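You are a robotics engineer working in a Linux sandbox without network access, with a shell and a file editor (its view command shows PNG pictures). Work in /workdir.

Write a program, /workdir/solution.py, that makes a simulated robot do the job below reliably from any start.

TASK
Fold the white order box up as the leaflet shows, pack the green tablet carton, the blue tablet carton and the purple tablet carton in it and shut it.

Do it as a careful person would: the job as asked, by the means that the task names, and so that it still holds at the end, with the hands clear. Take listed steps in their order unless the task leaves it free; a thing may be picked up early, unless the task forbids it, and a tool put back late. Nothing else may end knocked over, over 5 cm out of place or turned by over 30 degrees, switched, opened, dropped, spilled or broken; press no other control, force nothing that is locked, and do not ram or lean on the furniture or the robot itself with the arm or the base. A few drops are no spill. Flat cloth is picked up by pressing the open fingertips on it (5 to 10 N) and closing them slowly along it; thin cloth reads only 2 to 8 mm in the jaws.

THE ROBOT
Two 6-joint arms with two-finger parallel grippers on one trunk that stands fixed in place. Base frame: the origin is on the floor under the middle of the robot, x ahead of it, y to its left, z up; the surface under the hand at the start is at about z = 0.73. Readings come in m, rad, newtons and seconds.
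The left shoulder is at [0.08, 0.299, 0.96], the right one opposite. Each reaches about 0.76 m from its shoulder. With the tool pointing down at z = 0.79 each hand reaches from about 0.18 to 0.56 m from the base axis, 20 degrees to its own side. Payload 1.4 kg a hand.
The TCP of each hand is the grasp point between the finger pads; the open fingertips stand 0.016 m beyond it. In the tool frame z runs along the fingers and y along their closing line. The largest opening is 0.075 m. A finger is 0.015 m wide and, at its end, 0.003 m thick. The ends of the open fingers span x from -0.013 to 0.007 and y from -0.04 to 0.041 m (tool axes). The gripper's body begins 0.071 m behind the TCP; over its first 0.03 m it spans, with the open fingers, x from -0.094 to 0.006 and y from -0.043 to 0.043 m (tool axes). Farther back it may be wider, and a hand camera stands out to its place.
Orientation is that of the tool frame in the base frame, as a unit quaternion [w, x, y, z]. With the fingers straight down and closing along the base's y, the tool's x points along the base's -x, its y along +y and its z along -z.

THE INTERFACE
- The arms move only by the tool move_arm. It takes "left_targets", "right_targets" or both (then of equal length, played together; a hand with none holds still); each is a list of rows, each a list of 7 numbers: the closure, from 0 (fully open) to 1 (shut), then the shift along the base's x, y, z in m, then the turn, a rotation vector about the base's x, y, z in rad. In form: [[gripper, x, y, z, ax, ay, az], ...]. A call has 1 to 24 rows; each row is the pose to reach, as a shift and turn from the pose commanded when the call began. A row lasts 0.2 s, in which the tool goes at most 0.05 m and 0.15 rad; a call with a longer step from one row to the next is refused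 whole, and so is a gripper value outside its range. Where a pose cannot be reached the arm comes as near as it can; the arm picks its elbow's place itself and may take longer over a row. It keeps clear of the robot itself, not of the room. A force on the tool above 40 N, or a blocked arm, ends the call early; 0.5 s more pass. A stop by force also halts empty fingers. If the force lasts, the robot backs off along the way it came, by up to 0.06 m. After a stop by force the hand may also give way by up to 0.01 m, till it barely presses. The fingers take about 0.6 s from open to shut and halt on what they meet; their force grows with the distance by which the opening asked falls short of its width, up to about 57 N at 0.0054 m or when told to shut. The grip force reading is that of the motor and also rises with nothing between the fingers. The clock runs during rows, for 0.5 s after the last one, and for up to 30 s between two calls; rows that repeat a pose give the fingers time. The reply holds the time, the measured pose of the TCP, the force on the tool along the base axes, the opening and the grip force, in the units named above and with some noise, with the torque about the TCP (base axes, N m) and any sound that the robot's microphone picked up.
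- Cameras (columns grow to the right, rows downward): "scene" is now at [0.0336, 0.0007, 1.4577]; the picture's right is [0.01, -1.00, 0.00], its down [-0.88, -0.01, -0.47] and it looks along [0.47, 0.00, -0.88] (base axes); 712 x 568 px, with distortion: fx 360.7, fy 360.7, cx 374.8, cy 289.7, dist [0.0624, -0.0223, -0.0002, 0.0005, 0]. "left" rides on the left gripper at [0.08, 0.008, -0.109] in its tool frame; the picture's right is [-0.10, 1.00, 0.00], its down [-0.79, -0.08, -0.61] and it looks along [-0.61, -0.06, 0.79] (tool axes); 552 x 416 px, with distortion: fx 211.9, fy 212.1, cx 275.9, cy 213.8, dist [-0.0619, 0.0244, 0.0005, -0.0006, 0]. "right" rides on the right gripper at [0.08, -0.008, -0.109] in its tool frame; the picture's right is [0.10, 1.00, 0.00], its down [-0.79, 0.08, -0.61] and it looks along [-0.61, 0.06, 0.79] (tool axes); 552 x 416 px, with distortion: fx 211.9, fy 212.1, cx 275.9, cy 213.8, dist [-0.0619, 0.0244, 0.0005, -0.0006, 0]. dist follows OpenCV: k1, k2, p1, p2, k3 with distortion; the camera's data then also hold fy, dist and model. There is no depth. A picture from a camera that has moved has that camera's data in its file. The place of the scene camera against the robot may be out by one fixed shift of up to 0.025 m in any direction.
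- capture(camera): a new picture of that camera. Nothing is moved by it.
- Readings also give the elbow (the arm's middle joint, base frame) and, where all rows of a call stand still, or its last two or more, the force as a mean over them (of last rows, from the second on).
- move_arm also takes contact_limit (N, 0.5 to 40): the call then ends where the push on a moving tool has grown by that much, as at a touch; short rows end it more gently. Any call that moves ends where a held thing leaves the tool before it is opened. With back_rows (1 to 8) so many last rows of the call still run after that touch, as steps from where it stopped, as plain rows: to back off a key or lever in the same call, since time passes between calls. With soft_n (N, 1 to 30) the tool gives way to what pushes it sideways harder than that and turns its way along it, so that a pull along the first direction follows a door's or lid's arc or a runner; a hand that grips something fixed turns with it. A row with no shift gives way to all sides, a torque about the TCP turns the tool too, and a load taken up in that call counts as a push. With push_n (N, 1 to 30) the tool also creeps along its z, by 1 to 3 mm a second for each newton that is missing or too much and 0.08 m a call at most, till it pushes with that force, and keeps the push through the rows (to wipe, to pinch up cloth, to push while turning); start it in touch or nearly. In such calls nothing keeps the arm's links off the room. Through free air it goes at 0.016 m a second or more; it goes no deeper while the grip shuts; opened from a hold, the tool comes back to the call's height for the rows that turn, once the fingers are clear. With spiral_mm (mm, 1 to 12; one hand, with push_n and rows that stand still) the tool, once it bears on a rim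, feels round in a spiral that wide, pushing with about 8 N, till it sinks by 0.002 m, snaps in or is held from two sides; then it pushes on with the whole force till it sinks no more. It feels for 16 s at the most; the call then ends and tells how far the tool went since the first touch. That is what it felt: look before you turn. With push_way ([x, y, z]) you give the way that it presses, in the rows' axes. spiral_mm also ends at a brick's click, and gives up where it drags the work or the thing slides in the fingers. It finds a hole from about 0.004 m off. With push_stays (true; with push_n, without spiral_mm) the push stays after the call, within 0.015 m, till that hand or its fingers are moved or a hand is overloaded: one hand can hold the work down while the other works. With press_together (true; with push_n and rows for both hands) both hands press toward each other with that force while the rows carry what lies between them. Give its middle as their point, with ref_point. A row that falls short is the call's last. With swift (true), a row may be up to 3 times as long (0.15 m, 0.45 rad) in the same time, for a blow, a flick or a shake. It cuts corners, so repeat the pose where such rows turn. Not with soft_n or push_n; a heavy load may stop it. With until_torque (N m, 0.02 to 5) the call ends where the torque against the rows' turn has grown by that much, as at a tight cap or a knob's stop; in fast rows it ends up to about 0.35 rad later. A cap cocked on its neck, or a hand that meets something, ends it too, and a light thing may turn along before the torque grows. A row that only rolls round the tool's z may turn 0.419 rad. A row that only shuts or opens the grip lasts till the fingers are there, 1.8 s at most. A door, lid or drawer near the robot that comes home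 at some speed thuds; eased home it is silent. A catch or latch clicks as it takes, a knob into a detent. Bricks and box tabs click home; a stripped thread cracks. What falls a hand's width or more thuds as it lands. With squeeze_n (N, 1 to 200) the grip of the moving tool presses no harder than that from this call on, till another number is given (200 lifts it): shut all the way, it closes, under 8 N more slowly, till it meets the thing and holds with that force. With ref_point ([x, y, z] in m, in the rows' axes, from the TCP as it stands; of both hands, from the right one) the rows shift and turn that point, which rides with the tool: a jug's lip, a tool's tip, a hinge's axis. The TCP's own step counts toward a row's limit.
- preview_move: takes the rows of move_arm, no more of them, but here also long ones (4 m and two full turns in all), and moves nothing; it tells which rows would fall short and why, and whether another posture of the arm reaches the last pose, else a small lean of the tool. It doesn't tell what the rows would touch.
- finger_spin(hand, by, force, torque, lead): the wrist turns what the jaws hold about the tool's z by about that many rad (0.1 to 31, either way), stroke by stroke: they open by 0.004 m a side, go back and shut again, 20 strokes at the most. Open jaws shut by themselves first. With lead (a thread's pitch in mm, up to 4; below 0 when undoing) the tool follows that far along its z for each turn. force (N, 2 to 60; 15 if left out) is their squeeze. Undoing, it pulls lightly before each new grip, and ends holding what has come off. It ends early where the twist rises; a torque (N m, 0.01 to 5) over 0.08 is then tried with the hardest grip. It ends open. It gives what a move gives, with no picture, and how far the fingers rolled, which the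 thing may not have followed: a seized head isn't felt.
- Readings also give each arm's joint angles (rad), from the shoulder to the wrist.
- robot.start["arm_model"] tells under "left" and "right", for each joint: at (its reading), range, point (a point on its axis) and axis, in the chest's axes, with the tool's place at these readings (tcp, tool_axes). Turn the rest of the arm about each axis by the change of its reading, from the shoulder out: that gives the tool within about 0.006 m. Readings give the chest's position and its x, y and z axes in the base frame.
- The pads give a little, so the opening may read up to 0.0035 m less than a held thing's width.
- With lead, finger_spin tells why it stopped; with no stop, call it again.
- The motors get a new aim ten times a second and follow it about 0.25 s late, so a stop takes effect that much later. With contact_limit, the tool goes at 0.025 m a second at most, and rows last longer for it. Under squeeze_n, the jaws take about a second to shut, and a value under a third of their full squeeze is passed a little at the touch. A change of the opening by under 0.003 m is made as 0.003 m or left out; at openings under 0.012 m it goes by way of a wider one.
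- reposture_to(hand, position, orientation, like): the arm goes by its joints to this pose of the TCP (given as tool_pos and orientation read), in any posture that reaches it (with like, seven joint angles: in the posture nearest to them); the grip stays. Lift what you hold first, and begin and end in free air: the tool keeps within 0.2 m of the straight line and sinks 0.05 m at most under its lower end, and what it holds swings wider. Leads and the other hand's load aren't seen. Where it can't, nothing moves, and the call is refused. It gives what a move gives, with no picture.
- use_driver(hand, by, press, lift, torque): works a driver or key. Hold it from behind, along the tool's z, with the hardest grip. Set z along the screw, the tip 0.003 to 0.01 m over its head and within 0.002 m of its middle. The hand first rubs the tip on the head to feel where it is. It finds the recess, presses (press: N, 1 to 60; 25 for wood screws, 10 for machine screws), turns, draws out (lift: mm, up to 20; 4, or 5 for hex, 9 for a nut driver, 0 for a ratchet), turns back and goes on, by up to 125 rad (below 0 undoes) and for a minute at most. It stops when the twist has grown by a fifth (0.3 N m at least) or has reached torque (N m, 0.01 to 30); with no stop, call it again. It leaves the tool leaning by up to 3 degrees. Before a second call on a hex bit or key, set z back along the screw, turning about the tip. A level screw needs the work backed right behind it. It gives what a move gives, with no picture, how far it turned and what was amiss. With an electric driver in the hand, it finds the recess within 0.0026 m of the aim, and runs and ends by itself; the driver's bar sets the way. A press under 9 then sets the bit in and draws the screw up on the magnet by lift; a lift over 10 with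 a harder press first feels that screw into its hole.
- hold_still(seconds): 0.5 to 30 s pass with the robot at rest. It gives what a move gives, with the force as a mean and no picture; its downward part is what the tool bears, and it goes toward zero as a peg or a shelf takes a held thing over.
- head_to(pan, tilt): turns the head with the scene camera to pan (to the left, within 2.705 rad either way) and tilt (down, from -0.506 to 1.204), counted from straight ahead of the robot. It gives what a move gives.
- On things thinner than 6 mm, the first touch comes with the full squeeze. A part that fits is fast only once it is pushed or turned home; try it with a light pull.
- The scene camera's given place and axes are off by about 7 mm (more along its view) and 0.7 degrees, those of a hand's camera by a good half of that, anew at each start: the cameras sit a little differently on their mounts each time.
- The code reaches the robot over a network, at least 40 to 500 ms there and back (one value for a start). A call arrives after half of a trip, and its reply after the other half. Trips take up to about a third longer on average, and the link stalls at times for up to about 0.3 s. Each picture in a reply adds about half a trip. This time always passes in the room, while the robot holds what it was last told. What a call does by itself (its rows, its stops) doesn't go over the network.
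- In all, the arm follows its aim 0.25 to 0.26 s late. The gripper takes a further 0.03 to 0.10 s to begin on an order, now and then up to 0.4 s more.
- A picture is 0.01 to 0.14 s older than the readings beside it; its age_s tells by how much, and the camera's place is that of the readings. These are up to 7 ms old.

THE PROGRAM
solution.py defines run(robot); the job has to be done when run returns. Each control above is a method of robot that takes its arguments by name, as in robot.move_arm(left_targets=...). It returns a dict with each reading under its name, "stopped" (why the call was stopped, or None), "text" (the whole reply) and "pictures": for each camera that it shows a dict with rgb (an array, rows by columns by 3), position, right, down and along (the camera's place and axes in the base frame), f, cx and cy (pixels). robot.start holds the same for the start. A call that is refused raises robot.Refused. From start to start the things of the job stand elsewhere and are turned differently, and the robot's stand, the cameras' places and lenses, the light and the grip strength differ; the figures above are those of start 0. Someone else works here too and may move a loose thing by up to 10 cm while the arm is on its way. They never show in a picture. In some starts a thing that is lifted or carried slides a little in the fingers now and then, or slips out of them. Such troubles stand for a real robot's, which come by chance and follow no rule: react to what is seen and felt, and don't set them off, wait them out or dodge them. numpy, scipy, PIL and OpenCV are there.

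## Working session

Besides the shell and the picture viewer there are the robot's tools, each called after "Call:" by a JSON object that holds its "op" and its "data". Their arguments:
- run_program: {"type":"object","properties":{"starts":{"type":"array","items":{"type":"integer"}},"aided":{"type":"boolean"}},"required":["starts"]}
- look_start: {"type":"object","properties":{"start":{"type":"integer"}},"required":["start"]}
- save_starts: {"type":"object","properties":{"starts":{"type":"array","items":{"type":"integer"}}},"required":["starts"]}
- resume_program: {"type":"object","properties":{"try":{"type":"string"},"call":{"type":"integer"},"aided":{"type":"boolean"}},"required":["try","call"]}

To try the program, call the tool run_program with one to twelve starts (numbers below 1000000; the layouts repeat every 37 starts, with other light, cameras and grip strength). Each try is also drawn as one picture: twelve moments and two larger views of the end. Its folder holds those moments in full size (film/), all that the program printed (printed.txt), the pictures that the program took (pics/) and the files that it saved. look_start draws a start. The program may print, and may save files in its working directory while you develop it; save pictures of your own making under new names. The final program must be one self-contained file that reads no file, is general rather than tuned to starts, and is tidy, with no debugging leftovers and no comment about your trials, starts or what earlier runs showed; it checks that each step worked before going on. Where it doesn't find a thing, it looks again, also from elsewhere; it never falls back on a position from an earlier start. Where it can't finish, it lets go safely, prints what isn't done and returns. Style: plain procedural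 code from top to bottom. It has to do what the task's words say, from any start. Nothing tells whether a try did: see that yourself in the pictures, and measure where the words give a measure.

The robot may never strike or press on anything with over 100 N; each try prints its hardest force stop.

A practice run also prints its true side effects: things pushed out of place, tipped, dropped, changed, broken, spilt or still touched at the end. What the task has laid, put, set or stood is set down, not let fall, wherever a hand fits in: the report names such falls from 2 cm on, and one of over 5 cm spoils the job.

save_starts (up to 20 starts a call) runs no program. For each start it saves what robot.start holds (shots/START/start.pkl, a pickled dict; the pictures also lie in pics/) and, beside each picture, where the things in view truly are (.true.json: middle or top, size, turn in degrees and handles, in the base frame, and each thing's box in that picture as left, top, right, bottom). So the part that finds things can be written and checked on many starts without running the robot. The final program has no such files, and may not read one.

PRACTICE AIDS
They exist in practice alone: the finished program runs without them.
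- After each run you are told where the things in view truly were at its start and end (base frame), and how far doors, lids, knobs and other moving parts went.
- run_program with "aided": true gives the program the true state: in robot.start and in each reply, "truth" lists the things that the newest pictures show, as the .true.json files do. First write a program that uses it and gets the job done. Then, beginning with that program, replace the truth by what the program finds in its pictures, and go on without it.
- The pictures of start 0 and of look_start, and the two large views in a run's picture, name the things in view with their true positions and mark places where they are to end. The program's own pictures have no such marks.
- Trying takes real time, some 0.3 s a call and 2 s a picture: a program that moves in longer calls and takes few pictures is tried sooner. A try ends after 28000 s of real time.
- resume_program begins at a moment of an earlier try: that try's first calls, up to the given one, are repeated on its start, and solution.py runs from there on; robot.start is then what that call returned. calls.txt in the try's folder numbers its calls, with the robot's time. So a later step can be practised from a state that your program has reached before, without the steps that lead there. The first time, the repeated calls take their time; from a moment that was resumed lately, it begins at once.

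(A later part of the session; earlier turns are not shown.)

```bash
cd /workdir && cat c4.py
```

```text
# ---------------------------------------------------------------- getting about

ORIGIN = np.zeros(3)
REST = {hand: np.array([1.25 * s, -0.1, 1.85, 1.3, 0, 0]) for hand, s in zip(HANDS, (1, -1))}
ENOUGH, AMPLE = 0.1, 0.24         # comfort, counted like a joint's distance from its limit in rad


def tool_axes(z, x):
    x = x - z * dot(x, z)[..., None]
    x = x / np.linalg.norm(x, axis=-1, keepdims=True)
    return np.stack([x, np.cross(z, x), z], -1)


def from_plate(centres, radii):
    """How far spheres keep from the plate that the arms stand on."""
    return (np.stack([centres[..., 0] - 0.17, centres[..., 2] - 0.89, abs(centres[..., 1]) - 0.44]) - radii).max(0)


def comfort(hand, p, R, load):
    """The least room that the joints and the arm have along each of many paths (rows of poses)."""
    q = joints_for(hand, p, R)
    least = joint_margin(q).min(-1)
    rows = least > 0.05
    p, R, q, load = p[rows], R[rows], q[rows], np.broadcast_to(load, q.shape)[rows]
    centres, radii = spheres(hand, p, R, 60)
    room = np.minimum(from_plate(centres, radii), look_up(S.room, centres) - radii) - 0.012
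    room = np.minimum(room, 2 * (carton_distance(centres) - radii)).min(-1)
    room = np.minimum(room, (centres[..., 2] - radii - TABLE - 0.01)[..., 6:].min(-1))
    footing = look_up(S.footing, centres[..., :2, :]).min(-1) + (load[..., 2] > -5)
    # Under a hard press, a light push to the side comes out right only across the arm's plane.
    across = abs(load[..., 1] * np.cos(q[..., 0]) - load[..., 0] * np.sin(q[..., 0]))
    feel = np.where((load[..., 2] < -16) & load[..., :2].any(-1), 0.01 + 0.04 * across, 1)
    spare = np.min([5 * room, 5 * footing, feel, joint_margin(q + give(hand, q, load))], 0)
    least[rows] = np.minimum(least[rows], ENOUGH + spare.min(-1))
    return least


def ease(paths, places):
    """The comfort of the hands' paths, laid out round the origin, when moved to each of the places (x, y, turn)."""
    places = np.reshape(places, (-1, 3))
    T = about(UP, places[:, 2])[:, None]
    least = np.full(len(places), 1.0)
    for hand, path in paths.items():
        rows = least > 0.05
        p, R, load = (np.array([getattr(w, part) for w in path]) for part in ('p', 'R', 'load'))
        p = (T[rows] @ p[..., None])[..., 0] + places[rows, None] * [1, 1, 0]
        load = (T[rows, None] @ load.reshape(-1, 2, 3, 1)).reshape(*p.shape[:2], 6)
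        least[rows] = np.minimum(least[rows], comfort(hand, p, T[rows] @ R, load))
    return least


def box_points(box):
    """Points all over the box's panels."""
    corners = panel_corners(box)
    return np.vstack([c.mean(0) + (np.vstack([c, (c + np.roll(c, 1, 0)) / 2]) - c.mean(0)) * share for c in corners for share in (1, 0.5)])


def joint_route(hand, *stops):
    """The TCP's poses on the way through the stops, which are joint angles."""
    q = np.vstack([np.linspace(a, b, 2 + int(abs(b - a).max() / 0.13))[1:] for a, b in zip(stops, stops[1:])])
    return pose_for(hand, np.vstack([stops[0], q]))[:2]


def travel(hand, goal):
    """Bring a free hand to the goal by the lowest route that keeps clear of everything."""
    def lifted(w, height):
        w = raised(w, max(0, height - (w.p + w.R @ TIP)[2]))
        nearer = w.p + np.outer(np.arange(0, 0.3, 0.02), (SHOULDER[hand] - w.p) * [1, 1, 0])
        q = joints_for(hand, nearer, w.R[None])
        return np.clip(q[np.argmax(np.minimum(joint_margin(q), 0.1))], JOINT_LOW + 0.06, JOINT_HIGH - 0.06)

    def room_on(route):
        centres, radii = spheres(hand, *route)
        box = box_points(S.mean[BOX])
        return min((look_up(S.room, centres) - radii).min(), from_plate(centres, radii).min() + 0.02,
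                   gap((centres, radii), spheres(other(hand), *pose(other(hand)))).min(),
                   gap((centres, radii), (box, np.zeros(len(box)))).min(), 0.025)

    if step_count(S.aim[hand], goal, 0.04, 0.3) > 1:
        ends = [(lifted(S.aim[hand], height), lifted(goal, height)) for height in (0.82, 0.86, 0.9, 0.94)]
        routes = [joint_route(hand, a, b) for a, b in ends]
        routes += [joint_route(hand, a, np.r_[a[0], REST[hand][1:]], np.r_[b[0], REST[hand][1:]], b) for a, b in ends[::2]]
        rooms = np.array([room_on(route) for route in routes])
        path = [changed(raised(goal, 0), p=p, R=R) for p, R in zip(*routes[np.argmax(rooms > rooms.max() - 0.004)])]
        if rooms.max() < 0.01: note('tight travel', hand, rooms.round(3))  #dev
        go(hand, changed(path[0], jaws=S.aim[hand].jaws), *path[1:], goal, step=0.04, swing=0.14, free=True, squeeze_n=200)
    else:
        go(hand, goal, free=True, squeeze_n=200)
    if np.linalg.norm(pose(hand)[0] - goal.p) > 0.04:
        raise Halted


def at_rest(hand):
    return abs(read_joints(hand) - REST[hand]).max() < 0.25


def rest(*hands):
    for hand in hands:
        if not at_rest(hand):
            travel(hand, waypoint(*pose_for(hand, REST[hand])[:2], OPEN, at=ORIGIN))


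def let_go(hand):
    """After a halt: set a held carton down, open the jaws and draw the hand back along its fingers."""
    for attempt in range(4):
        try:
            forget_aim(hand)
            if S.aim[hand].jaws == 0 and opening(hand) > 30 and attempt == 0:
                go(hand, raised(S.aim[hand], TABLE + TIP[2] + 0.01 - S.aim[hand].p[2]), step=0.008)
                forget_aim(hand)
            here = changed(S.aim[hand], jaws=min(opening(hand) + 25, OPEN) if opening(hand) > 1.5 else 0)
            go(hand, here, here, changed(here, p=here.p + 0.015 * UP - 0.035 * here.R[:, 2]), squeeze_n=200)
            return
        except Halted:
            pass


def let_go_of_all():
    for hand in sorted(HANDS, key=lambda hand: abs(S.aim[hand].load[2])):
        if not at_rest(hand):
            let_go(hand)
    loosen(0.01, 3)


def side_views():
    """Pictures of the table from the scene camera and then from the hands, one after the other."""
    rest(*HANDS)
    yield picture('scene')
    for hand in HANDS:
        for share in (1, 0.3, -0.4):
            travel(hand, waypoint(*pose_for(hand, REST[hand] * [share, 1, 1, 1, 1, 1])[:2], OPEN, at=ORIGIN))
            yield picture(hand)
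        rest(hand)


def find_box():
    """Look for the box all over the table."""
    for view in side_views():
        expect(slice(0, 3), S.mean[:3], [0.3, 0.3, 180])
        view = look(view, reach=0.32, turns=range(-180, 180, 4))
        if view:
            return view
    raise Stuck("the box can't be seen")


def see_box(hand, unsure=None):
    if not look(picture(hand), unsure):
        find_box()
        raise Moved


def approach(hand, goal, unsure=None):
    """Bring a hand near the box and make sure that the box is still there."""
    before = S.mean[:3].copy()
    travel(hand, goal)
    see_box(hand, unsure)
    if apart(before, S.mean) > 0.03:
        raise Moved


def crease_frame(box, crease, way, facing):
    """A vertical plane across a crease: its origin, the way outward, and the way to the hand's camera."""
    out = about(UP, box[2]) @ np.array([*way, 0])
    return SimpleNamespace(origin=on_box(box, *crease, 0), out=out, along=facing * np.cross(UP, out))


def straddle(frame, r, z, tilt, jaws, finger=0, force=(0, 0), bears=None, squeeze=0):
    """The jaws across a crease, with one fingertip (1 outer, -1 inner) r mm outward and z mm over the table.

    A positive tilt leans the hand inward. The force (outward, up) acts on that fingertip, or at `bears`
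    between the two; the jaws are told to shut by `squeeze` mm more than they can.
    """
    R = tool_axes(sind(tilt) * frame.out - cosd(tilt) * UP, frame.along)
    half = R[:, 1] * np.sign(R[:, 1] @ frame.out) * jaws / 2000
    middle = frame.origin + (r * frame.out + z * UP) / 1000 - finger * half
    lever = (finger if bears is None else bears) * half
    return waypoint(middle + lever, R, jaws - squeeze, force[0] * frame.out + force[1] * UP, TIP + lever @ R)


def fingertip(hand, frame, finger):
    """Where one fingertip is in a crease's plane (mm outward, mm up)."""
    p, R = pose(hand)
    tip = p + R @ TIP + finger * R[:, 1] * np.sign(R[:, 1] @ frame.out) * opening(hand) / 2000 - frame.origin
    return np.array([tip @ frame.out, tip[2]]) * 1000


def grip(hand, w, force):
    """Shut the jaws at the waypoint and tell how far apart they stay."""
    go(hand, changed(w, jaws=0), squeeze_n=force)
    wait(1)
    note('grip', round(opening(hand), 1))  #dev
    return opening(hand)


# ---------------------------------------------------------------- dragging a thing with a fingertip

def leaning_axes(hand, points):
    """The hand's axes for pressing on the points; it leans the more the farther they are."""
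    back = (SHOULDER[hand] - points) * [1, 1, 0]
    far = np.linalg.norm(back, axis=-1, keepdims=True)
    lean = np.interp(far, (0.38, 0.53, 0.66), (0, 30, 50))
    return tool_axes(-sind(lean) * back / far - cosd(lean) * UP, np.cross(UP, back) * np.sign(SHOULDER[hand][1]))


def drag_ease(hand, points, R=None):
    """How well the hand presses on each of the points, or on one point with each of the axes R."""
    R = (leaning_axes(hand, points) if R is None else R)[:, None].repeat(2, 1)
    return comfort(hand, points[..., None, :] + [[0, 0, 0], [0, 0, 0.06]] - R @ TIP, R, np.array([0, 0, -6.0, 0, 0, 0]))


def over_point(hand, point):
    return waypoint(point + 0.07 * UP, leaning_axes(hand, point), OPEN)


def drag(hand, points, axes):
    """Press the shut fingers on the first point and draw what lies under them through the others."""
    first, last = waypoint(points[0], axes[0], 0), waypoint(points[-1], axes[-1], 0)
    come_down(hand, *[raised(first, 0.07)] * 2, raised(first, 0.008))
    ahead = np.gradient(points, axis=0)
    pulls = 3.5 * ahead / (np.linalg.norm(ahead, axis=1, keepdims=True) + 1e-9)
    pulls[-1] = 0
    go(hand, first, waypoint(points[0], first.R, 0, -6 * UP),
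       *[waypoint(point, R, 0, pull - 6 * UP) for point, R, pull in zip(points, axes, pulls)], step=0.01)
    go(hand, last, raised(last, 0.07), raised(last, 0.07, jaws=OPEN))


# ---------------------------------------------------------------- bringing the box to where a job can be done

WALLS = {'right side': ((86.5, 0), (1, 0)), 'left side': ((-86.5, 0), (-1, 0)), 'front wall': ((0, -53), (0, -1))}
BALANCE = (0, 44, 3)       # the point by which the flat blank is dragged


def wall_grip(box, name, facing, z, jaws, r=0):
    return straddle(crease_frame(box, *WALLS[name], facing), r, z, 0, jaws)


def grip_outline(hand, name, facing):
    return {hand: [wall_grip(ORIGIN, name, facing, z, 45) for z in (17, 60)]}


def from_here(places):
    """A planned row of places, made to begin where the box truly is."""
    return places + np.linspace(1, 0, len(places))[:, None] * (S.mean[:3] - places[0])


def slide_box(hand, name, facing, places=None):
    """Take the box by a standing wall, which sets that wall upright, and slide it through the places."""
    lean, z = 20 * cosd(angle(name)), 24 if S.packed else 17
    approach(hand, wall_grip(S.mean[BOX], name, facing, 60, OPEN, lean))
    box = S.mean[:3].copy()
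    places = [box] if places is None else from_here(places)
    come_down(hand, wall_grip(box, name, facing, 60, 45, lean), wall_grip(box, name, facing, z, 45, lean))
    held = 1 < grip(hand, wall_grip(box, name, facing, z, 0), 40) < 14
    if held:
        box = places[-1]
        go(hand, *[wall_grip(place, name, facing, z + 1, 0) for place in places], wall_grip(box, name, facing, z, 0), step=0.015)
    go(hand, *[wall_grip(box, name, facing, z, 45, lean)] * 3, wall_grip(box, name, facing, 60, 45, lean),
       wall_grip(box, name, facing, 60, OPEN, lean), squeeze_n=200)
    expect(slice(0, 3), box, [0.006, 0.006, 3])
    if held and 'front' not in S.done:
        expect(FOLD[name], 82, 2)
        S.done.add('upright ' + name)
    see_box(hand)


def drag_box(hand, places):
    approach(hand, over_point(hand, on_box(places[0], *BALANCE)))
    points = np.array([on_box(place, *BALANCE) for place in from_here(places)])
    drag(hand, points, leaning_axes(hand, points))
    expect(slice(0, 3), places[-1], [0.015, 0.015, 8])
    see_box(hand)


def spread_out(points, places):
    """Points given for the box at the origin, with the box at each of the places."""
    return points @ about(UP, -places[:, 2]) + places[:, None] * [1, 1, 0]


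def from_edge(places):
    """How much farther from the table's edge the box would lie at each place than it has to."""
    spine = spread_out(np.array([on_box(ORIGIN, 0, y, 0) for y in (0, 70, 150)]), places)
    return (look_up(S.footing, spine) - [0.035, 0.035, -0.035]).min(1)


def lying_ease(places):
    """How well the box would lie at each place: on the table and clear of other things."""
    points = box_points(np.r_[ORIGIN, S.mean[3:17]])
    points = spread_out(points[np.unique((points[:, :2] / 0.02).round(), axis=0, return_index=True)[1]], places)
    room = np.minimum(np.minimum(look_up(S.room, points), carton_distance(points)) - 0.01, points[..., 0] - 0.12).min(1)
    return ENOUGH + 5 * np.minimum(room, from_edge(places))


def way(job, action, arguments, paths, turn=None):
    """One way of doing a job: what to call, the hands' paths round the box, and about how the box has to be turned."""
    return SimpleNamespace(job=job, action=action, arguments=arguments, paths=paths, turn=turn, tries=0)


def way_ease(way, places):
    value = np.zeros(len(places))
    rows = abs(wrap(places[:, 2] - way.turn)) < 35 if way.turn is not None else value == 0
    value[rows] = ease(way.paths, places[rows])
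    return value


def lack(value):
    return np.where(value > ENOUGH, np.maximum(AMPLE - value, 0) / (AMPLE - ENOUGH), np.inf)


def first_leg(ways):
    """The first leg of the cheapest trip to a place where one of the ways is open.

    Gives how to hold the box and the places to lead it through, or None if it had best stay.
    """
    axes = [at + 0.02 * np.arange(min(int((low - at) / 0.02), 0) - 1, max(int((high - at) / 0.02), 0) + 2)
            for at, low, high in zip(S.mean, (0.24, -0.3), (0.6, 0.3))]
    grid = np.stack(np.meshgrid(*axes, S.mean[2] + np.arange(0, 360, 15), indexing='ij'), -1)
    places, number = grid.reshape(-1, 3), np.arange(grid.size // 3).reshape(grid.shape[:3])
    start = abs(places - S.mean[:3]).sum(1).argmin()
    lying = lying_ease(places)
    lying += np.maximum(ENOUGH + 0.05 - lying[start], 0) * (np.linalg.norm((places - S.mean[:3])[:, :2], axis=1) < 0.09)
    allowed = np.intersect1d(np.flatnonzero(lying > ENOUGH), number[1:-1, 1:-1])

    holds = [(hand, name, facing) for hand in HANDS for name in WALLS if angle(name) > 50 and (name in S.done or 'front' in S.done)
             for facing in (1, -1) if name == 'front wall' or angle('back wall') < 40] + [(hand, None, None) for hand in HANDS if not S.packed]
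    edges = []
    for layer, (hand, name, facing) in enumerate(holds, 1):
        cost = np.full(len(places), np.inf)
        value = (ease(grip_outline(hand, name, facing), places[allowed]) if name else
                 drag_ease(hand, spread_out(on_box(ORIGIN, *BALANCE)[None], places[allowed])[:, 0]))
        cost[allowed] = (0.4 if name else 1) * (1 + 2 * lack(value + 0.02) + 2 * lack(lying[allowed]))
        held, offset = np.flatnonzero(cost < np.inf), layer * len(places)
        edges += [(held, held + offset, cost[held] + (14 if name else 30)), (held + offset, held, cost[held])]
        for step in np.argwhere(np.ones((3, 3, 3))) - 1:
            if step.any() and (name or not step[2]):
                beside = np.roll(number, step, (0, 1, 2)).ravel()[held]
                edges.append((held + offset, beside + offset, cost[beside] * np.linalg.norm(step)))
    source, target, cost = map(np.concatenate, zip(*edges))
    size = (len(holds) + 1) * len(places)
    graph = sparse.csr_matrix((cost[cost < np.inf], (source[cost < np.inf], target[cost < np.inf])), (size, size))
    cost, previous = dijkstra(graph, indices=start, return_predecessors=True)

    ends = np.flatnonzero(cost[:len(places)] < np.inf)
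    lacks = {}
    for way in ways:
        lacks[way.job] = np.minimum(lacks.get(way.job, np.inf), lack(way_ease(way, places[ends])) + 0.3 * way.tries)
    lacks = np.array(list(lacks.values()))
    total = cost[ends] + 40 * lacks.min(0) + 8 * lack(lying[ends]) + np.minimum(40 * lacks, 22).sum(0) - np.minimum(40 * lacks.min(0), 22)
    total += 3000 * np.maximum(-from_edge(places[ends]), 0)
    if total.min() == np.inf:
        raise Stuck('there is no room for the ' + ways[0].job)
    route = [ends[total.argmin()]]
    while route[0] != start:
        route.insert(0, previous[route[0]])
    note('plan', ways[0].job, round(total.min()), places[route[-1]].round(2), 'legs', sum(n < len(places) for n in route) - 1)  #dev
    if len(route) > 1:
        leg = places[np.array(route[1:[node < len(places) for node in route].index(True, 1)]) % len(places)]
        leg[:, 2] = np.unwrap(leg[:, 2], period=360)
        for _ in range(2):
            leg[1:-1] = (leg[:-2] + 2 * leg[1:-1] + leg[2:]) / 4
        return holds[route[1] // len(places) - 1], leg


def bring(ways):
    """Give the best of the ways if the box lies well for it; else move the box one leg on and raise Moved."""
    place = S.mean[None, :3]
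    values = np.array([way_ease(way, place)[0] for way in ways])
    lacks = lack(values) + [0.3 * way.tries for way in ways]
    leg = first_leg(ways) if lacks.min() > 0.35 or from_edge(place) < 0 else None
    if not leg:
        best = ways[np.argmin(lacks - 0.1 * values)]
        note('way', best.arguments, way_ease(best, place).round(2))  #dev
        return best
    (hand, name, facing), places = leg
    note('leg', hand, name and name + '.', facing, places[-1].round(2))  #dev
    rest(other(hand))
    if name:
        slide_box(hand, name, facing, places)
    else:
        drag_box(hand, places)
    raise Moved


def keep_trying(step, tries, complaint):
    """Repeat a step until it tells that its job is done."""
    for _ in range(tries):
        try:
            if step():
                return
        except Moved:
            pass
        except Halted:
            let_go_of_all()
    raise Stuck(complaint)


def work_through(ways, what):
    """Do each of the jobs that the ways stand for, until it is seen to be done."""
    def step():
        if not jobs <= S.done:
            way = bring([way for way in ways if way.job not in S.done])
            way.tries += 1
            rest(*[hand for hand in HANDS if hand not in way.paths])
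            if way.action(*way.arguments):
                S.done.add(way.job)
        return jobs <= S.done

    jobs = {way.job for way in ways}
    keep_trying(step, 10 + 6 * len(jobs), f"the {what} didn't stay folded")
```

```bash
cd /workdir && cat c3.py c6.py
```

```text
# ---------------------------------------------------------------- the cartons in a picture

# The colours of the cartons' bands, the table and the card against the white of a label (logs of red, green and blue).
BANDS = {'green': (-0.78, -0.32, -0.61), 'blue': (-0.8, -0.53, -0.21), 'purple': (-0.4, -0.8, -0.57)}
BEIGE, CARD_WHITE = (-0.28, -0.34, -0.49), (-0.2, -0.2, -0.24)
CARTON_TOP = 0.017


def tone(log_rgb):
    """A colour with most of its brightness taken out."""
    return np.float32(log_rgb - 0.75 * np.mean(log_rgb, -1, keepdims=True))


def carton_pattern(name, ground, window, degrees, slant, step):
    """How the carton shows on the plane of its top (half band, half label, with its sides), and which part counts."""
    pattern, mask = np.array(ground), False
    for depth, colour in ((1, (-0.6, -0.62, -0.66)), (0.5, np.add(BANDS[name], -0.4)), (0, None)):
        x, y = np.moveaxis(((window - depth * slant) @ about(UP, degrees))[..., :2] * 1000, -1, 0)
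        within = np.minimum(36 - abs(x), 20 - abs(y))
        on, band = (np.clip(0.5 + mm / step / 1000, 0, 1)[..., None] for mm in (within, y))
        pattern = (1 - on) * pattern + on * (colour if depth else band * BANDS[name])
        mask = mask | (within > -7 + 4 * depth)
    return tone(pattern), np.float32(mask)


def in_box_frame(place):
    """A place (x, y, turn) as seen from the box, in mm and degrees."""
    return np.r_[(place[:2] - S.mean[:2]) @ about(UP, S.mean[2])[:2, :2] * 1000, wrap(place[2] - S.mean[2])]


def over_box(place):
    x, y, _ = in_box_frame(place)
    return abs(x) < 90 and -100 < y < 200


def match_carton(view, name, centre, reach, turns, step):
    """How well, and where near the centre (x, y, turn), the picture shows the carton."""
    top = ground_grid(centre, reach + 0.06, step) + CARTON_TOP * UP
    image = sample(tone(np.log(view.rgb)), project(view, top))
    window = ground_grid((0, 0), 0.06, step)
    edge = len(window) // 2
    slant = np.clip((view.at - np.r_[centre[:2], 0]) / (view.at[2] - TABLE), -1.3, 1.3) * CARTON_TOP
    ground = CARD_WHITE if reach < 0.05 and over_box(centre) else BEIGE
    best = (-1, centre)
    for degrees in centre[2] + np.array(turns):
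        pattern, mask = carton_pattern(name, ground, window, degrees, slant, step)
        pattern = (pattern - pattern[mask > 0].mean(0)) * mask[..., None]
        sums = cv2.filter2D(image, -1, mask)
        spread = cv2.filter2D(dot(image, image), -1, mask) - dot(sums, sums) / mask.sum()
        scores = 2 * cv2.matchTemplate(image, pattern, cv2.TM_CCORR) / (spread[edge:-edge, edge:-edge] + np.square(pattern).sum())
        i, j = np.unravel_index(scores.argmax(), scores.shape)
        if scores[i, j] > best[0]:
            best = (scores[i, j], np.r_[top[i + edge, j + edge, :2], degrees])
    return best


def band_shows(view, name, place):
    """Whether a band of the carton's colour lies at the place, with its label beside it and an end either way."""
    patch = ground_grid((0, 0), 0.004, 0.002).reshape(-1, 3) + (CARTON_TOP - TABLE) * UP
    band, *round_it = (sample(np.log(view.rgb), project(view, on_box(place, x, y, 0) + patch * [long, 1, 1] @ about(UP, place[2]).T)).mean(0)
                       for x, y, long in ((0, 10, 7), (0, -10, 7), (52, 10, 1), (-52, 10, 1)))
    hue, contrast = BANDS[name] - np.mean(BANDS[name]), band - round_it
    hue, contrast = hue / np.linalg.norm(hue), contrast - contrast.mean(1, keepdims=True)
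    return (contrast @ hue).min() > 0.1 and contrast[0] @ hue > 0.85 * np.linalg.norm(contrast[0])


def find_carton(view, name, place, reach, swing=180):
    """The carton's place (x, y, turn) within a reach and a swing of the given one, or None."""
    least = 0.65 if reach > 0.05 else 0.5
    for reach, swing, degrees, step in ((reach, swing, 15, 0.004), (0.024, swing, 10, 0.003), (0.005, 7, 2, 0.001)):
        score, place = match_carton(view, name, place, reach, range(-swing, swing + 1, degrees), step)
    S.quality = score  #dev
    return place if score > least and band_shows(view, name, place) else None


# ---------------------------------------------------------------- the table and what stands on it

CELL = 0.01
GROUND = ground_grid((0.35, 0), 0.75, CELL)
HEIGHTS = np.arange(30) * CELL
TALLEST = 0.145                   # how tall a thing is taken to be if no table shows behind it


def cell_of(points):
    return (points[..., :2] - GROUND[0, 0, :2]) / CELL


def look_up(field, points):
    """The value of a map of the table (or of the room over it) at the points."""
    cells = np.concatenate([cell_of(points), (points[..., 2:3] - TABLE) / CELL][:field.ndim - 1], -1)
    return ndimage.map_coordinates(field, np.moveaxis(cells, -1, 0), order=1, mode='nearest')


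def hull(cells):
    return cv2.fillConvexPoly(np.zeros(cells.shape, np.uint8), cv2.convexHull(np.argwhere(cells.T)), 1) > 0


def grown(cells, by):
    return ndimage.distance_transform_edt(~cells) <= by / CELL


def covered_by(outlines):
    cells = np.zeros(GROUND.shape[:2], np.uint8)
    for corners in outlines:
        cv2.fillPoly(cells, [np.int32(cell_of(corners)[:, ::-1] * 16)], 1, shift=4)
    return cells > 0


def carton_corners(place):
    return np.array([on_box(place, x, y, 0) for x, y in ((36, 20), (-36, 20), (-36, -20), (36, -20))])


def survey(view):
    """From a scene picture: how far each place is from the table's edge, and from what may stand on the table."""
    known = grown(covered_by(panel_corners(S.mean[BOX])), 0.015)
    for place in S.cartons.values():
        known |= grown(covered_by([carton_corners(place)]), 0.02)
    uv = project(view, GROUND)
    colour = sample(np.log(cv2.blur(view.rgb, (3, 3))), uv)
    warm = colour[..., 0] - colour[..., 2]
    near = grown(known, 0.05) & ~known
    off = colour - np.median(colour[near & (warm > np.percentile(warm[near], 85) - 0.06)], 0)
    lighter, tinted = off.mean(-1), np.linalg.norm(off - off.mean(-1, keepdims=True), axis=-1)
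    seamless = cv2.morphologyEx(view.light, cv2.MORPH_CLOSE, np.ones((5, 5)))
    rough = sample(cv2.morphologyEx(seamless, cv2.MORPH_GRADIENT, np.ones((5, 5))), uv)
    beige = visible(view, GROUND) & (tinted < 0.055) & (abs(lighter + 0.15) < 0.6)
    parts = ndimage.label(ndimage.binary_opening(beige & (rough < 0.15) | known, np.ones((3, 3))))[0]
    table = np.isin(parts, parts[known & (parts > 0)]) & ~known
    table = ndimage.binary_closing(table | known & hull(table & near), np.ones((2, 2)))
    foot = view.at * [1, 1, 0]
    along_rays = np.array([look_up(np.float32(table), foot + (GROUND - foot) * share) > 0.5 for share in np.arange(0.5, 1, 0.02)])
    things = ndimage.binary_opening(~table & ~known & hull(table) & along_rays.any(0), np.ones((2, 2)))
    hidden = np.array([look_up(np.float32(table | known), foot + (GROUND - foot) / (1 - z / (view.at[2] - TABLE))) < 0.5 for z in HEIGHTS])
    solid = np.moveaxis(things & np.logical_and.accumulate(hidden), 0, -1) & (HEIGHTS < TALLEST)
    solid[..., :4] |= ndimage.binary_opening(~table & ~known & ((lighter > 0.03) | (tinted > 0.3)) & (GROUND[..., 0] > 0.25), np.ones((3, 3)))[..., None]
    S.room = np.float32(ndimage.distance_transform_edt(~solid) - 0.5) * CELL
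    S.footing = np.float32(ndimage.distance_transform_edt(table) - ndimage.distance_transform_edt(~table)) * CELL - CELL / 2
    S.dbg = table, solid.sum(-1)  #dev


def carton_distance(points):
    """How far the points are from the nearest carton that lies on the table."""
    distance = np.full(points.shape[:-1], 1.0)
    for place in S.cartons.values():
        beyond = abs((points - on_box(place, 0, 0, 0)) @ about(UP, place[2])) - [0.036, 0.02, CARTON_TOP]
        distance = np.minimum(distance, np.linalg.norm(np.maximum(beyond, 0), axis=-1) + np.minimum(beyond[..., :2].max(-1), 0))
    return distance


# ---------------------------------------------------------------- handling the cartons

STATION = np.array([0.39, 0])      # about where both hands can work on the box
PLACES_INSIDE = (-50, 0, 50)


def carton_grip(place, facing, z, jaws):
    return straddle(crease_frame(place, (0, 0), (0, 1), facing), 0, z, 0, jaws)


def carton_outline(hand, facing, place=ORIGIN):
    return {hand: [carton_grip(place, facing, z, 60) for z in (6, 62)]}


def grip_ease(hand, places):
    """For each place, how well the hand takes a carton there, and the facing for that."""
    values = np.array([ease(carton_outline(hand, facing), places) for facing in (1, -1)])
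    return values.max(0), 1 - 2 * values.argmax(0)


def take_from_memory(name):
    """Where a carton lies; it is looked for if that isn't known. From here on it no longer counts as being in the way."""
    if name in S.cartons:
        return S.cartons.pop(name)
    for view in side_views():
        inside_box = [(place_inside(S.mean[BOX], x, 1), 0.03) for x in PLACES_INSIDE if 'front' in S.done]
        for centre, reach in [(np.array([0.4, 0, 0]), 0.6), (view.at * [1, 1, 0], 0.25)] + inside_box:
            place = find_carton(view, name, centre, reach)
            if place is not None:
                return place
    raise Stuck(f"the {name} carton can't be seen")


def see_carton(hand, name, place, goal):
    """Bring the hand to the goal near a carton and find the carton from there."""
    travel(hand, goal)
    view = picture(hand)
    seen = find_carton(view, name, place, 0.03, 30)
    if seen is None:
        seen = find_carton(view, name, place, 0.14)
    note('carton', name, 'q%.2f' % S.quality, seen is not None and carton_error(name, seen))  #dev
    if seen is None:
        raise Moved
    return seen


def free_table(places, box):
    """How far a carton at each of the places would be from the table's edge, the box and other things."""
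    points = np.concatenate([places[..., :2], 0 * places[..., :1] + TABLE], -1)
    things = np.minimum(look_up(S.room, points), carton_distance(points)) - 0.05
    from_box = look_up(ndimage.distance_transform_edt(~covered_by(panel_corners(S.mean[BOX]))) * CELL, points) - 0.045
    return np.minimum(np.minimum(things, look_up(S.footing, points) - 0.045), from_box if box else 1)


def table_places(turns):
    return np.stack(np.meshgrid(np.arange(0.19, 0.6, 0.015), np.arange(-0.6, 0.6, 0.015), turns), -1).reshape(-1, 3)


def draw_nearer(name, place):
    """Drag a carton that no hand can grip to where one can."""
    leanings = np.array([about(UP, a) @ about([0, 1, 0], lean) @ about(UP, b - a) @ DOWN
                         for lean in (8, 20, 32, 44, 54) for a in range(0, 360, 20) for b in range(0, 360, 20)])
    top = np.array([0, 0, 1000 * CARTON_TOP])
    hand = max(HANDS, key=lambda hand: drag_ease(hand, on_box(place, *top), leanings).max())
    goals = table_places([place[2]])
    cost = np.linalg.norm(goals - place, axis=1) + 20 * np.maximum(-free_table(np.linspace(place, goals, 12)[2:], True), 0).mean(0)
    cost += 0.1 * lack(grip_ease(hand, goals)[0]) + (free_table(goals, False) < 0)
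    goal = goals[cost.argmin()]
    eases = np.minimum(*(drag_ease(hand, on_box(end, *top), leanings) for end in (place, goal)))
    if cost.min() > 1 or eases.max() < 0.05:
        raise Stuck(f"the {name} carton is out of reach")
    R = leanings[(np.minimum(eases, AMPLE) - 0.1 * leanings[:, 2, 2]).argmax()]
    note('draw', name, hand, goal.round(2), round(cost.min(), 2), round(eases.max(), 2), R[:, 2].round(2))  #dev
    rest(other(hand))
    seen = see_carton(hand, name, place, waypoint(on_box(place, *top) + 0.07 * UP, R, OPEN))
    if apart(seen, place) < 0.04:
        drag(hand, np.array([on_box(p, *top) for p in np.linspace(seen, goal, 8)]), [R] * 8)
        seen = see_carton(hand, name, np.r_[goal[:2], seen[2]], S.aim[hand])
    S.cartons[name] = seen
    raise Moved


def pick_up(hand, name, place, facing):
    rest(other(hand))
    seen = see_carton(hand, name, place, carton_grip(place, facing, 62, OPEN))
    if apart(seen, place) > 0.035:
        S.cartons[name] = seen
        raise Moved
    go(hand, carton_grip(seen, facing, 62, 60), carton_grip(seen, facing, 27, 60), free=True)
    settle(hand)
    go(hand, carton_grip(seen, facing, 6 + 3 * over_box(seen), 60), step=0.008)
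    if not 34 < grip(hand, S.aim[hand], 25) < 44:
        raise Halted
    go(hand, raised(S.aim[hand], 0.028))


def carry(hand, goal):
    """Take the held carton to the goal waypoint by the lowest route that keeps clear of everything."""
    start, things = S.aim[hand], box_points(S.mean[BOX])
    things = np.vstack([things, [on_box(c, x, 0, 20) for c in S.cartons.values() for x in (-25, 25)] or things])
    detours = [[changed(end, p=np.array([x, y, start.p[2]]))] for x in (0.25, 0.28, 0.31)
               for y in np.linspace(start.p[1], goal.p[1], 5) for end in (start, goal)]
    routes = []
    for detour in [[]] + detours:
        p, R = joint_route(hand, *(joints_for(hand, w.p, w.R) for w in [start, *detour, goal]))
        below = ((np.linalg.norm(p[:, None, :2] - things[:, :2], axis=-1) < 0.075) * (things[:, 2] - TABLE)).max(1)
        p[:, 2] = TABLE + TIP[2] + np.maximum(below + 0.022, 0.035)
        centres, radii = spheres(hand, p, R, 40)
        clear = [np.minimum((look_up(S.room, centres + height * UP) - radii).min(-1), look_up(S.room, p + height * UP) - 0.03) > 0.012
                 for height in HEIGHTS]
        p[:, 2] = ndimage.maximum_filter1d(p[:, 2] + HEIGHTS[np.argmax(clear, 0)], 3)
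        room = min(joint_margin(joints_for(hand, p, R)).min() - 0.05, from_plate(*spheres(hand, p, R, 40)).min(), look_up(S.footing, p).min())
        if room > 0.01 or not detour:
            routes.append((p[:, 2].max() + p[:, 2].mean() + 0.001 * len(p), p, R))
    _, p, R = min(routes, key=lambda route: route[0])
    note('carry at', round((p[:, 2].max() - TABLE - TIP[2]) * 1000))  #dev
    go(hand, *[changed(start, p=p, R=R) for p, R in zip(p, R)], goal, free=True)
    if opening(hand) < 30:
        raise Halted


def set_down(hand, place, facing, z):
    go(hand, carton_grip(place, facing, z + 18, 0), free=True)
    settle(hand)
    go(hand, carton_grip(place, facing, z + 4, 0), step=0.008)
    go(hand, *[carton_grip(place, facing, z + 4, 46)] * 3, carton_grip(place, facing, 62, 46), carton_grip(place, facing, 62, OPEN), squeeze_n=200)


def out_of_the_way(places):
    """How far places are from where the blank lies and where it will be turned about."""
    return np.minimum(np.minimum(*(np.linalg.norm(places[..., :2] - centre, axis=-1) for centre in (STATION, S.mean[:2]))), 0.37)


def park(name):
    """Move a carton one step toward a spot where it isn't in the way of the folding; tells whether it may stay."""
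    place = take_from_memory(name)
    spots = table_places(np.arange(0, 180, 30))
    spots = spots[free_table(spots, False) > 0]
    eases = {hand: grip_ease(hand, spots)[0] for hand in HANDS}
    worth = {hand: out_of_the_way(spots) - 0.03 * lack(eases[hand]) - (free_table(spots, True) < 0) for hand in HANDS}
    takers = [hand for hand in HANDS if grip_ease(hand, place)[0] > ENOUGH - 0.02]
    best = max(HANDS, key=lambda hand: min(worth[hand].max(), 0.29) + 0.03 * (hand in takers))
    note('park', name, round(out_of_the_way(place), 2), takers, {h: round(worth[h].max(), 2) for h in HANDS})  #dev
    if out_of_the_way(place) > min(worth[best].max() - 0.03, 0.3) or not takers and np.linalg.norm(place[:2] - STATION) > 0.2:
        S.cartons[name] = place
        return True
    if not takers:
        draw_nearer(name, place)
    hand = best if best in takers else takers[0]
    spot = spots[((worth[hand] if hand == best else np.minimum(*eases.values())) - 0.2 * np.hypot(*(spots - place)[:, :2].T)).argmax()]
    facing = grip_ease(hand, place)[1][0]
    spot[2] += 180 * (grip_ease(hand, spot)[1][0] != facing)
    note('to', hand, spot.round(2))  #dev
    pick_up(hand, name, place, facing)
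    carry(hand, carton_grip(spot, facing, 33, 0))
    set_down(hand, spot, facing, 3 * over_box(spot))
    S.cartons[name] = see_carton(hand, name, spot, S.aim[hand])
    return hand == best


def place_inside(box, x, end):
    return np.r_[on_box(box, x, 5, 0)[:2], box[2] + 90 * end]


def lies_inside(place):
    x, y, degrees = in_box_frame(place)
    return abs(x) < 60 and -6 < y < 20 and abs(abs(degrees) - 90) < 12


def pack(name):
    """Move a carton one step toward its place in the box; tells whether it is seen to lie there."""
    place = take_from_memory(name)
    if not lies_inside(place):
        facings = {hand: facing[0] for hand in HANDS for value, facing in [grip_ease(hand, place)] if value > ENOUGH - 0.02}
        if not facings:
            draw_nearer(name, place)
        S.cartons[name] = place
        hand, x, end = bring([way(name + ' carton', None, (hand, x, end), carton_outline(hand, facings[hand], place_inside(ORIGIN, x, end)))
                              for hand in facings for x in PLACES_INSIDE if x not in S.packed for end in (1, -1)]).arguments
        facing, source = facings[hand], S.cartons.pop(name)
        pick_up(hand, name, source, facing)
        carry(hand, carton_grip(place_inside(S.mean[BOX], x, end), facing, 58, 0))
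        box_seen, place = look(picture(hand)), place_inside(S.mean[BOX], x, end)
        if not box_seen or ease(carton_outline(hand, facing), place)[0] < 0.05:
            carry(hand, carton_grip(source, facing, 33, 0))
            set_down(hand, source, facing, 0)
            S.cartons[name] = source
            find_box()
            return False
        go(hand, carton_grip(place, facing, 58, 0), free=True)
        set_down(hand, place, facing, 3)
        look(picture(hand))
        place = see_carton(hand, name, place, S.aim[hand])
    if not lies_inside(place):
        S.cartons[name] = place
        return False
    S.packed.add(min(PLACES_INSIDE, key=lambda x: abs(x - in_box_frame(place)[0])))
    return True


def for_each_carton(step):
    for name in BANDS:
        keep_trying(lambda: step(name), 10, f"the {name} carton couldn't be moved")


# ---------------------------------------------------------------- the job

def wake(robot):
    S.robot, S.reply = robot, robot.start
    S.mean, S.cov = np.zeros(47), np.zeros((47, 47))
    S.done, S.tried, S.packed, S.cartons, S.clicks, S.sprung = set(), set(), set(), {}, 0, (0, 0)
    S.room, S.footing = np.ones((2, 2, 2)), np.ones((2, 2))
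    expect(slice(0, 3), [0.4, 0, 0], [0.3, 0.3, 180])
    expect(SCENE, 0, [0.012] * 3 + [0.009] * 3)
    S.sent, S.aim, S.last_q, S.heading, S.lag, S.lag_cov, S.mount, S.mount_score, S.mount_looks = ({} for _ in range(9))
    for hand in HANDS:
        # The joints may be off by degrees, but in such a way that the TCP is off by millimetres only.
        J = pose_for(hand, joints_for(hand, SHOULDER[hand] * [6, 0.4, 0.85], DOWN))[2][:3]
        information = np.diag(np.radians([1, 2.5, 2.5, 2.5, 1.8, 3.5]) ** -2) + J.T @ J / 0.005 ** 2
        lasting = slice(ARM[hand].start, ARM[hand].start + 6)
        S.cov[lasting, lasting] = np.linalg.inv(information)
        S.aim[hand] = waypoint(UP, DOWN, min(opening(hand), OPEN))
        forget_aim(hand)
        S.heading[hand] = np.zeros(6)
        S.lag[hand] = np.array([[0, friction] for friction in (0.004, 0.02, 0.014, 0.018, 0.012, 0.012)])
        S.lag_cov[hand] = np.array([np.diag([0.004, 0.005]) ** 2] * 6)
        S.mount_score[hand], S.mount_looks[hand] = np.zeros(len(MOUNT_SHIFTS)), 0


def get_bearings():
    """Find the box, the cartons and the free table, with all three cameras agreeing on where they are."""
    rest(*HANDS)
    S.reply = S.robot.head_to(pan=0, tilt=1.05)
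    for calibrated in (False, True):
        view = look(picture('scene')) if calibrated else None
        view = view or find_box()
        places = {name: find_carton(view, name, np.array([0.45, 0, 0]), 0.5) for name in BANDS}
        S.cartons = {name: place for name, place in places.items() if place is not None}
        survey(view)
        for hand in HANDS * (not calibrated):
            points = np.array([on_box(S.mean[BOX], 0, y, 20) for y in (-30, 20, 70, 120)])
            travel(hand, over_point(hand, points[drag_ease(hand, points).argmax()]))
            look(picture(hand))
            rest(hand)
    return True


def run(robot):
    wake(robot)
    try:
        keep_trying(get_bearings, 3, "the table couldn't be looked over")
        for_each_carton(park)
        work_through(flap_ways('right side', 'left side'), 'sides')
        work_through(ear_ways(), 'ears')
        work_through(flap_ways('wall top') + upright_ways(), 'hem and the sides')
        work_through(front_ways(), 'front wall')
        work_through(flap_ways('right lid wing', 'left lid wing', 'lid flap'), "lid's wings and flap")
        for_each_carton(pack)
        keep_trying(shut_box, 20, "the lid didn't stay shut")
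        print('The box is folded, packed and shut.')
    except (Stuck, robot.Refused) as trouble:
        let_go_of_all()
        for hand in HANDS:
            with suppress(Halted):
                rest(hand)
        print(f'Not finished: {trouble}. The box is not shut and holds {len(S.packed)} of the 3 cartons.')
```

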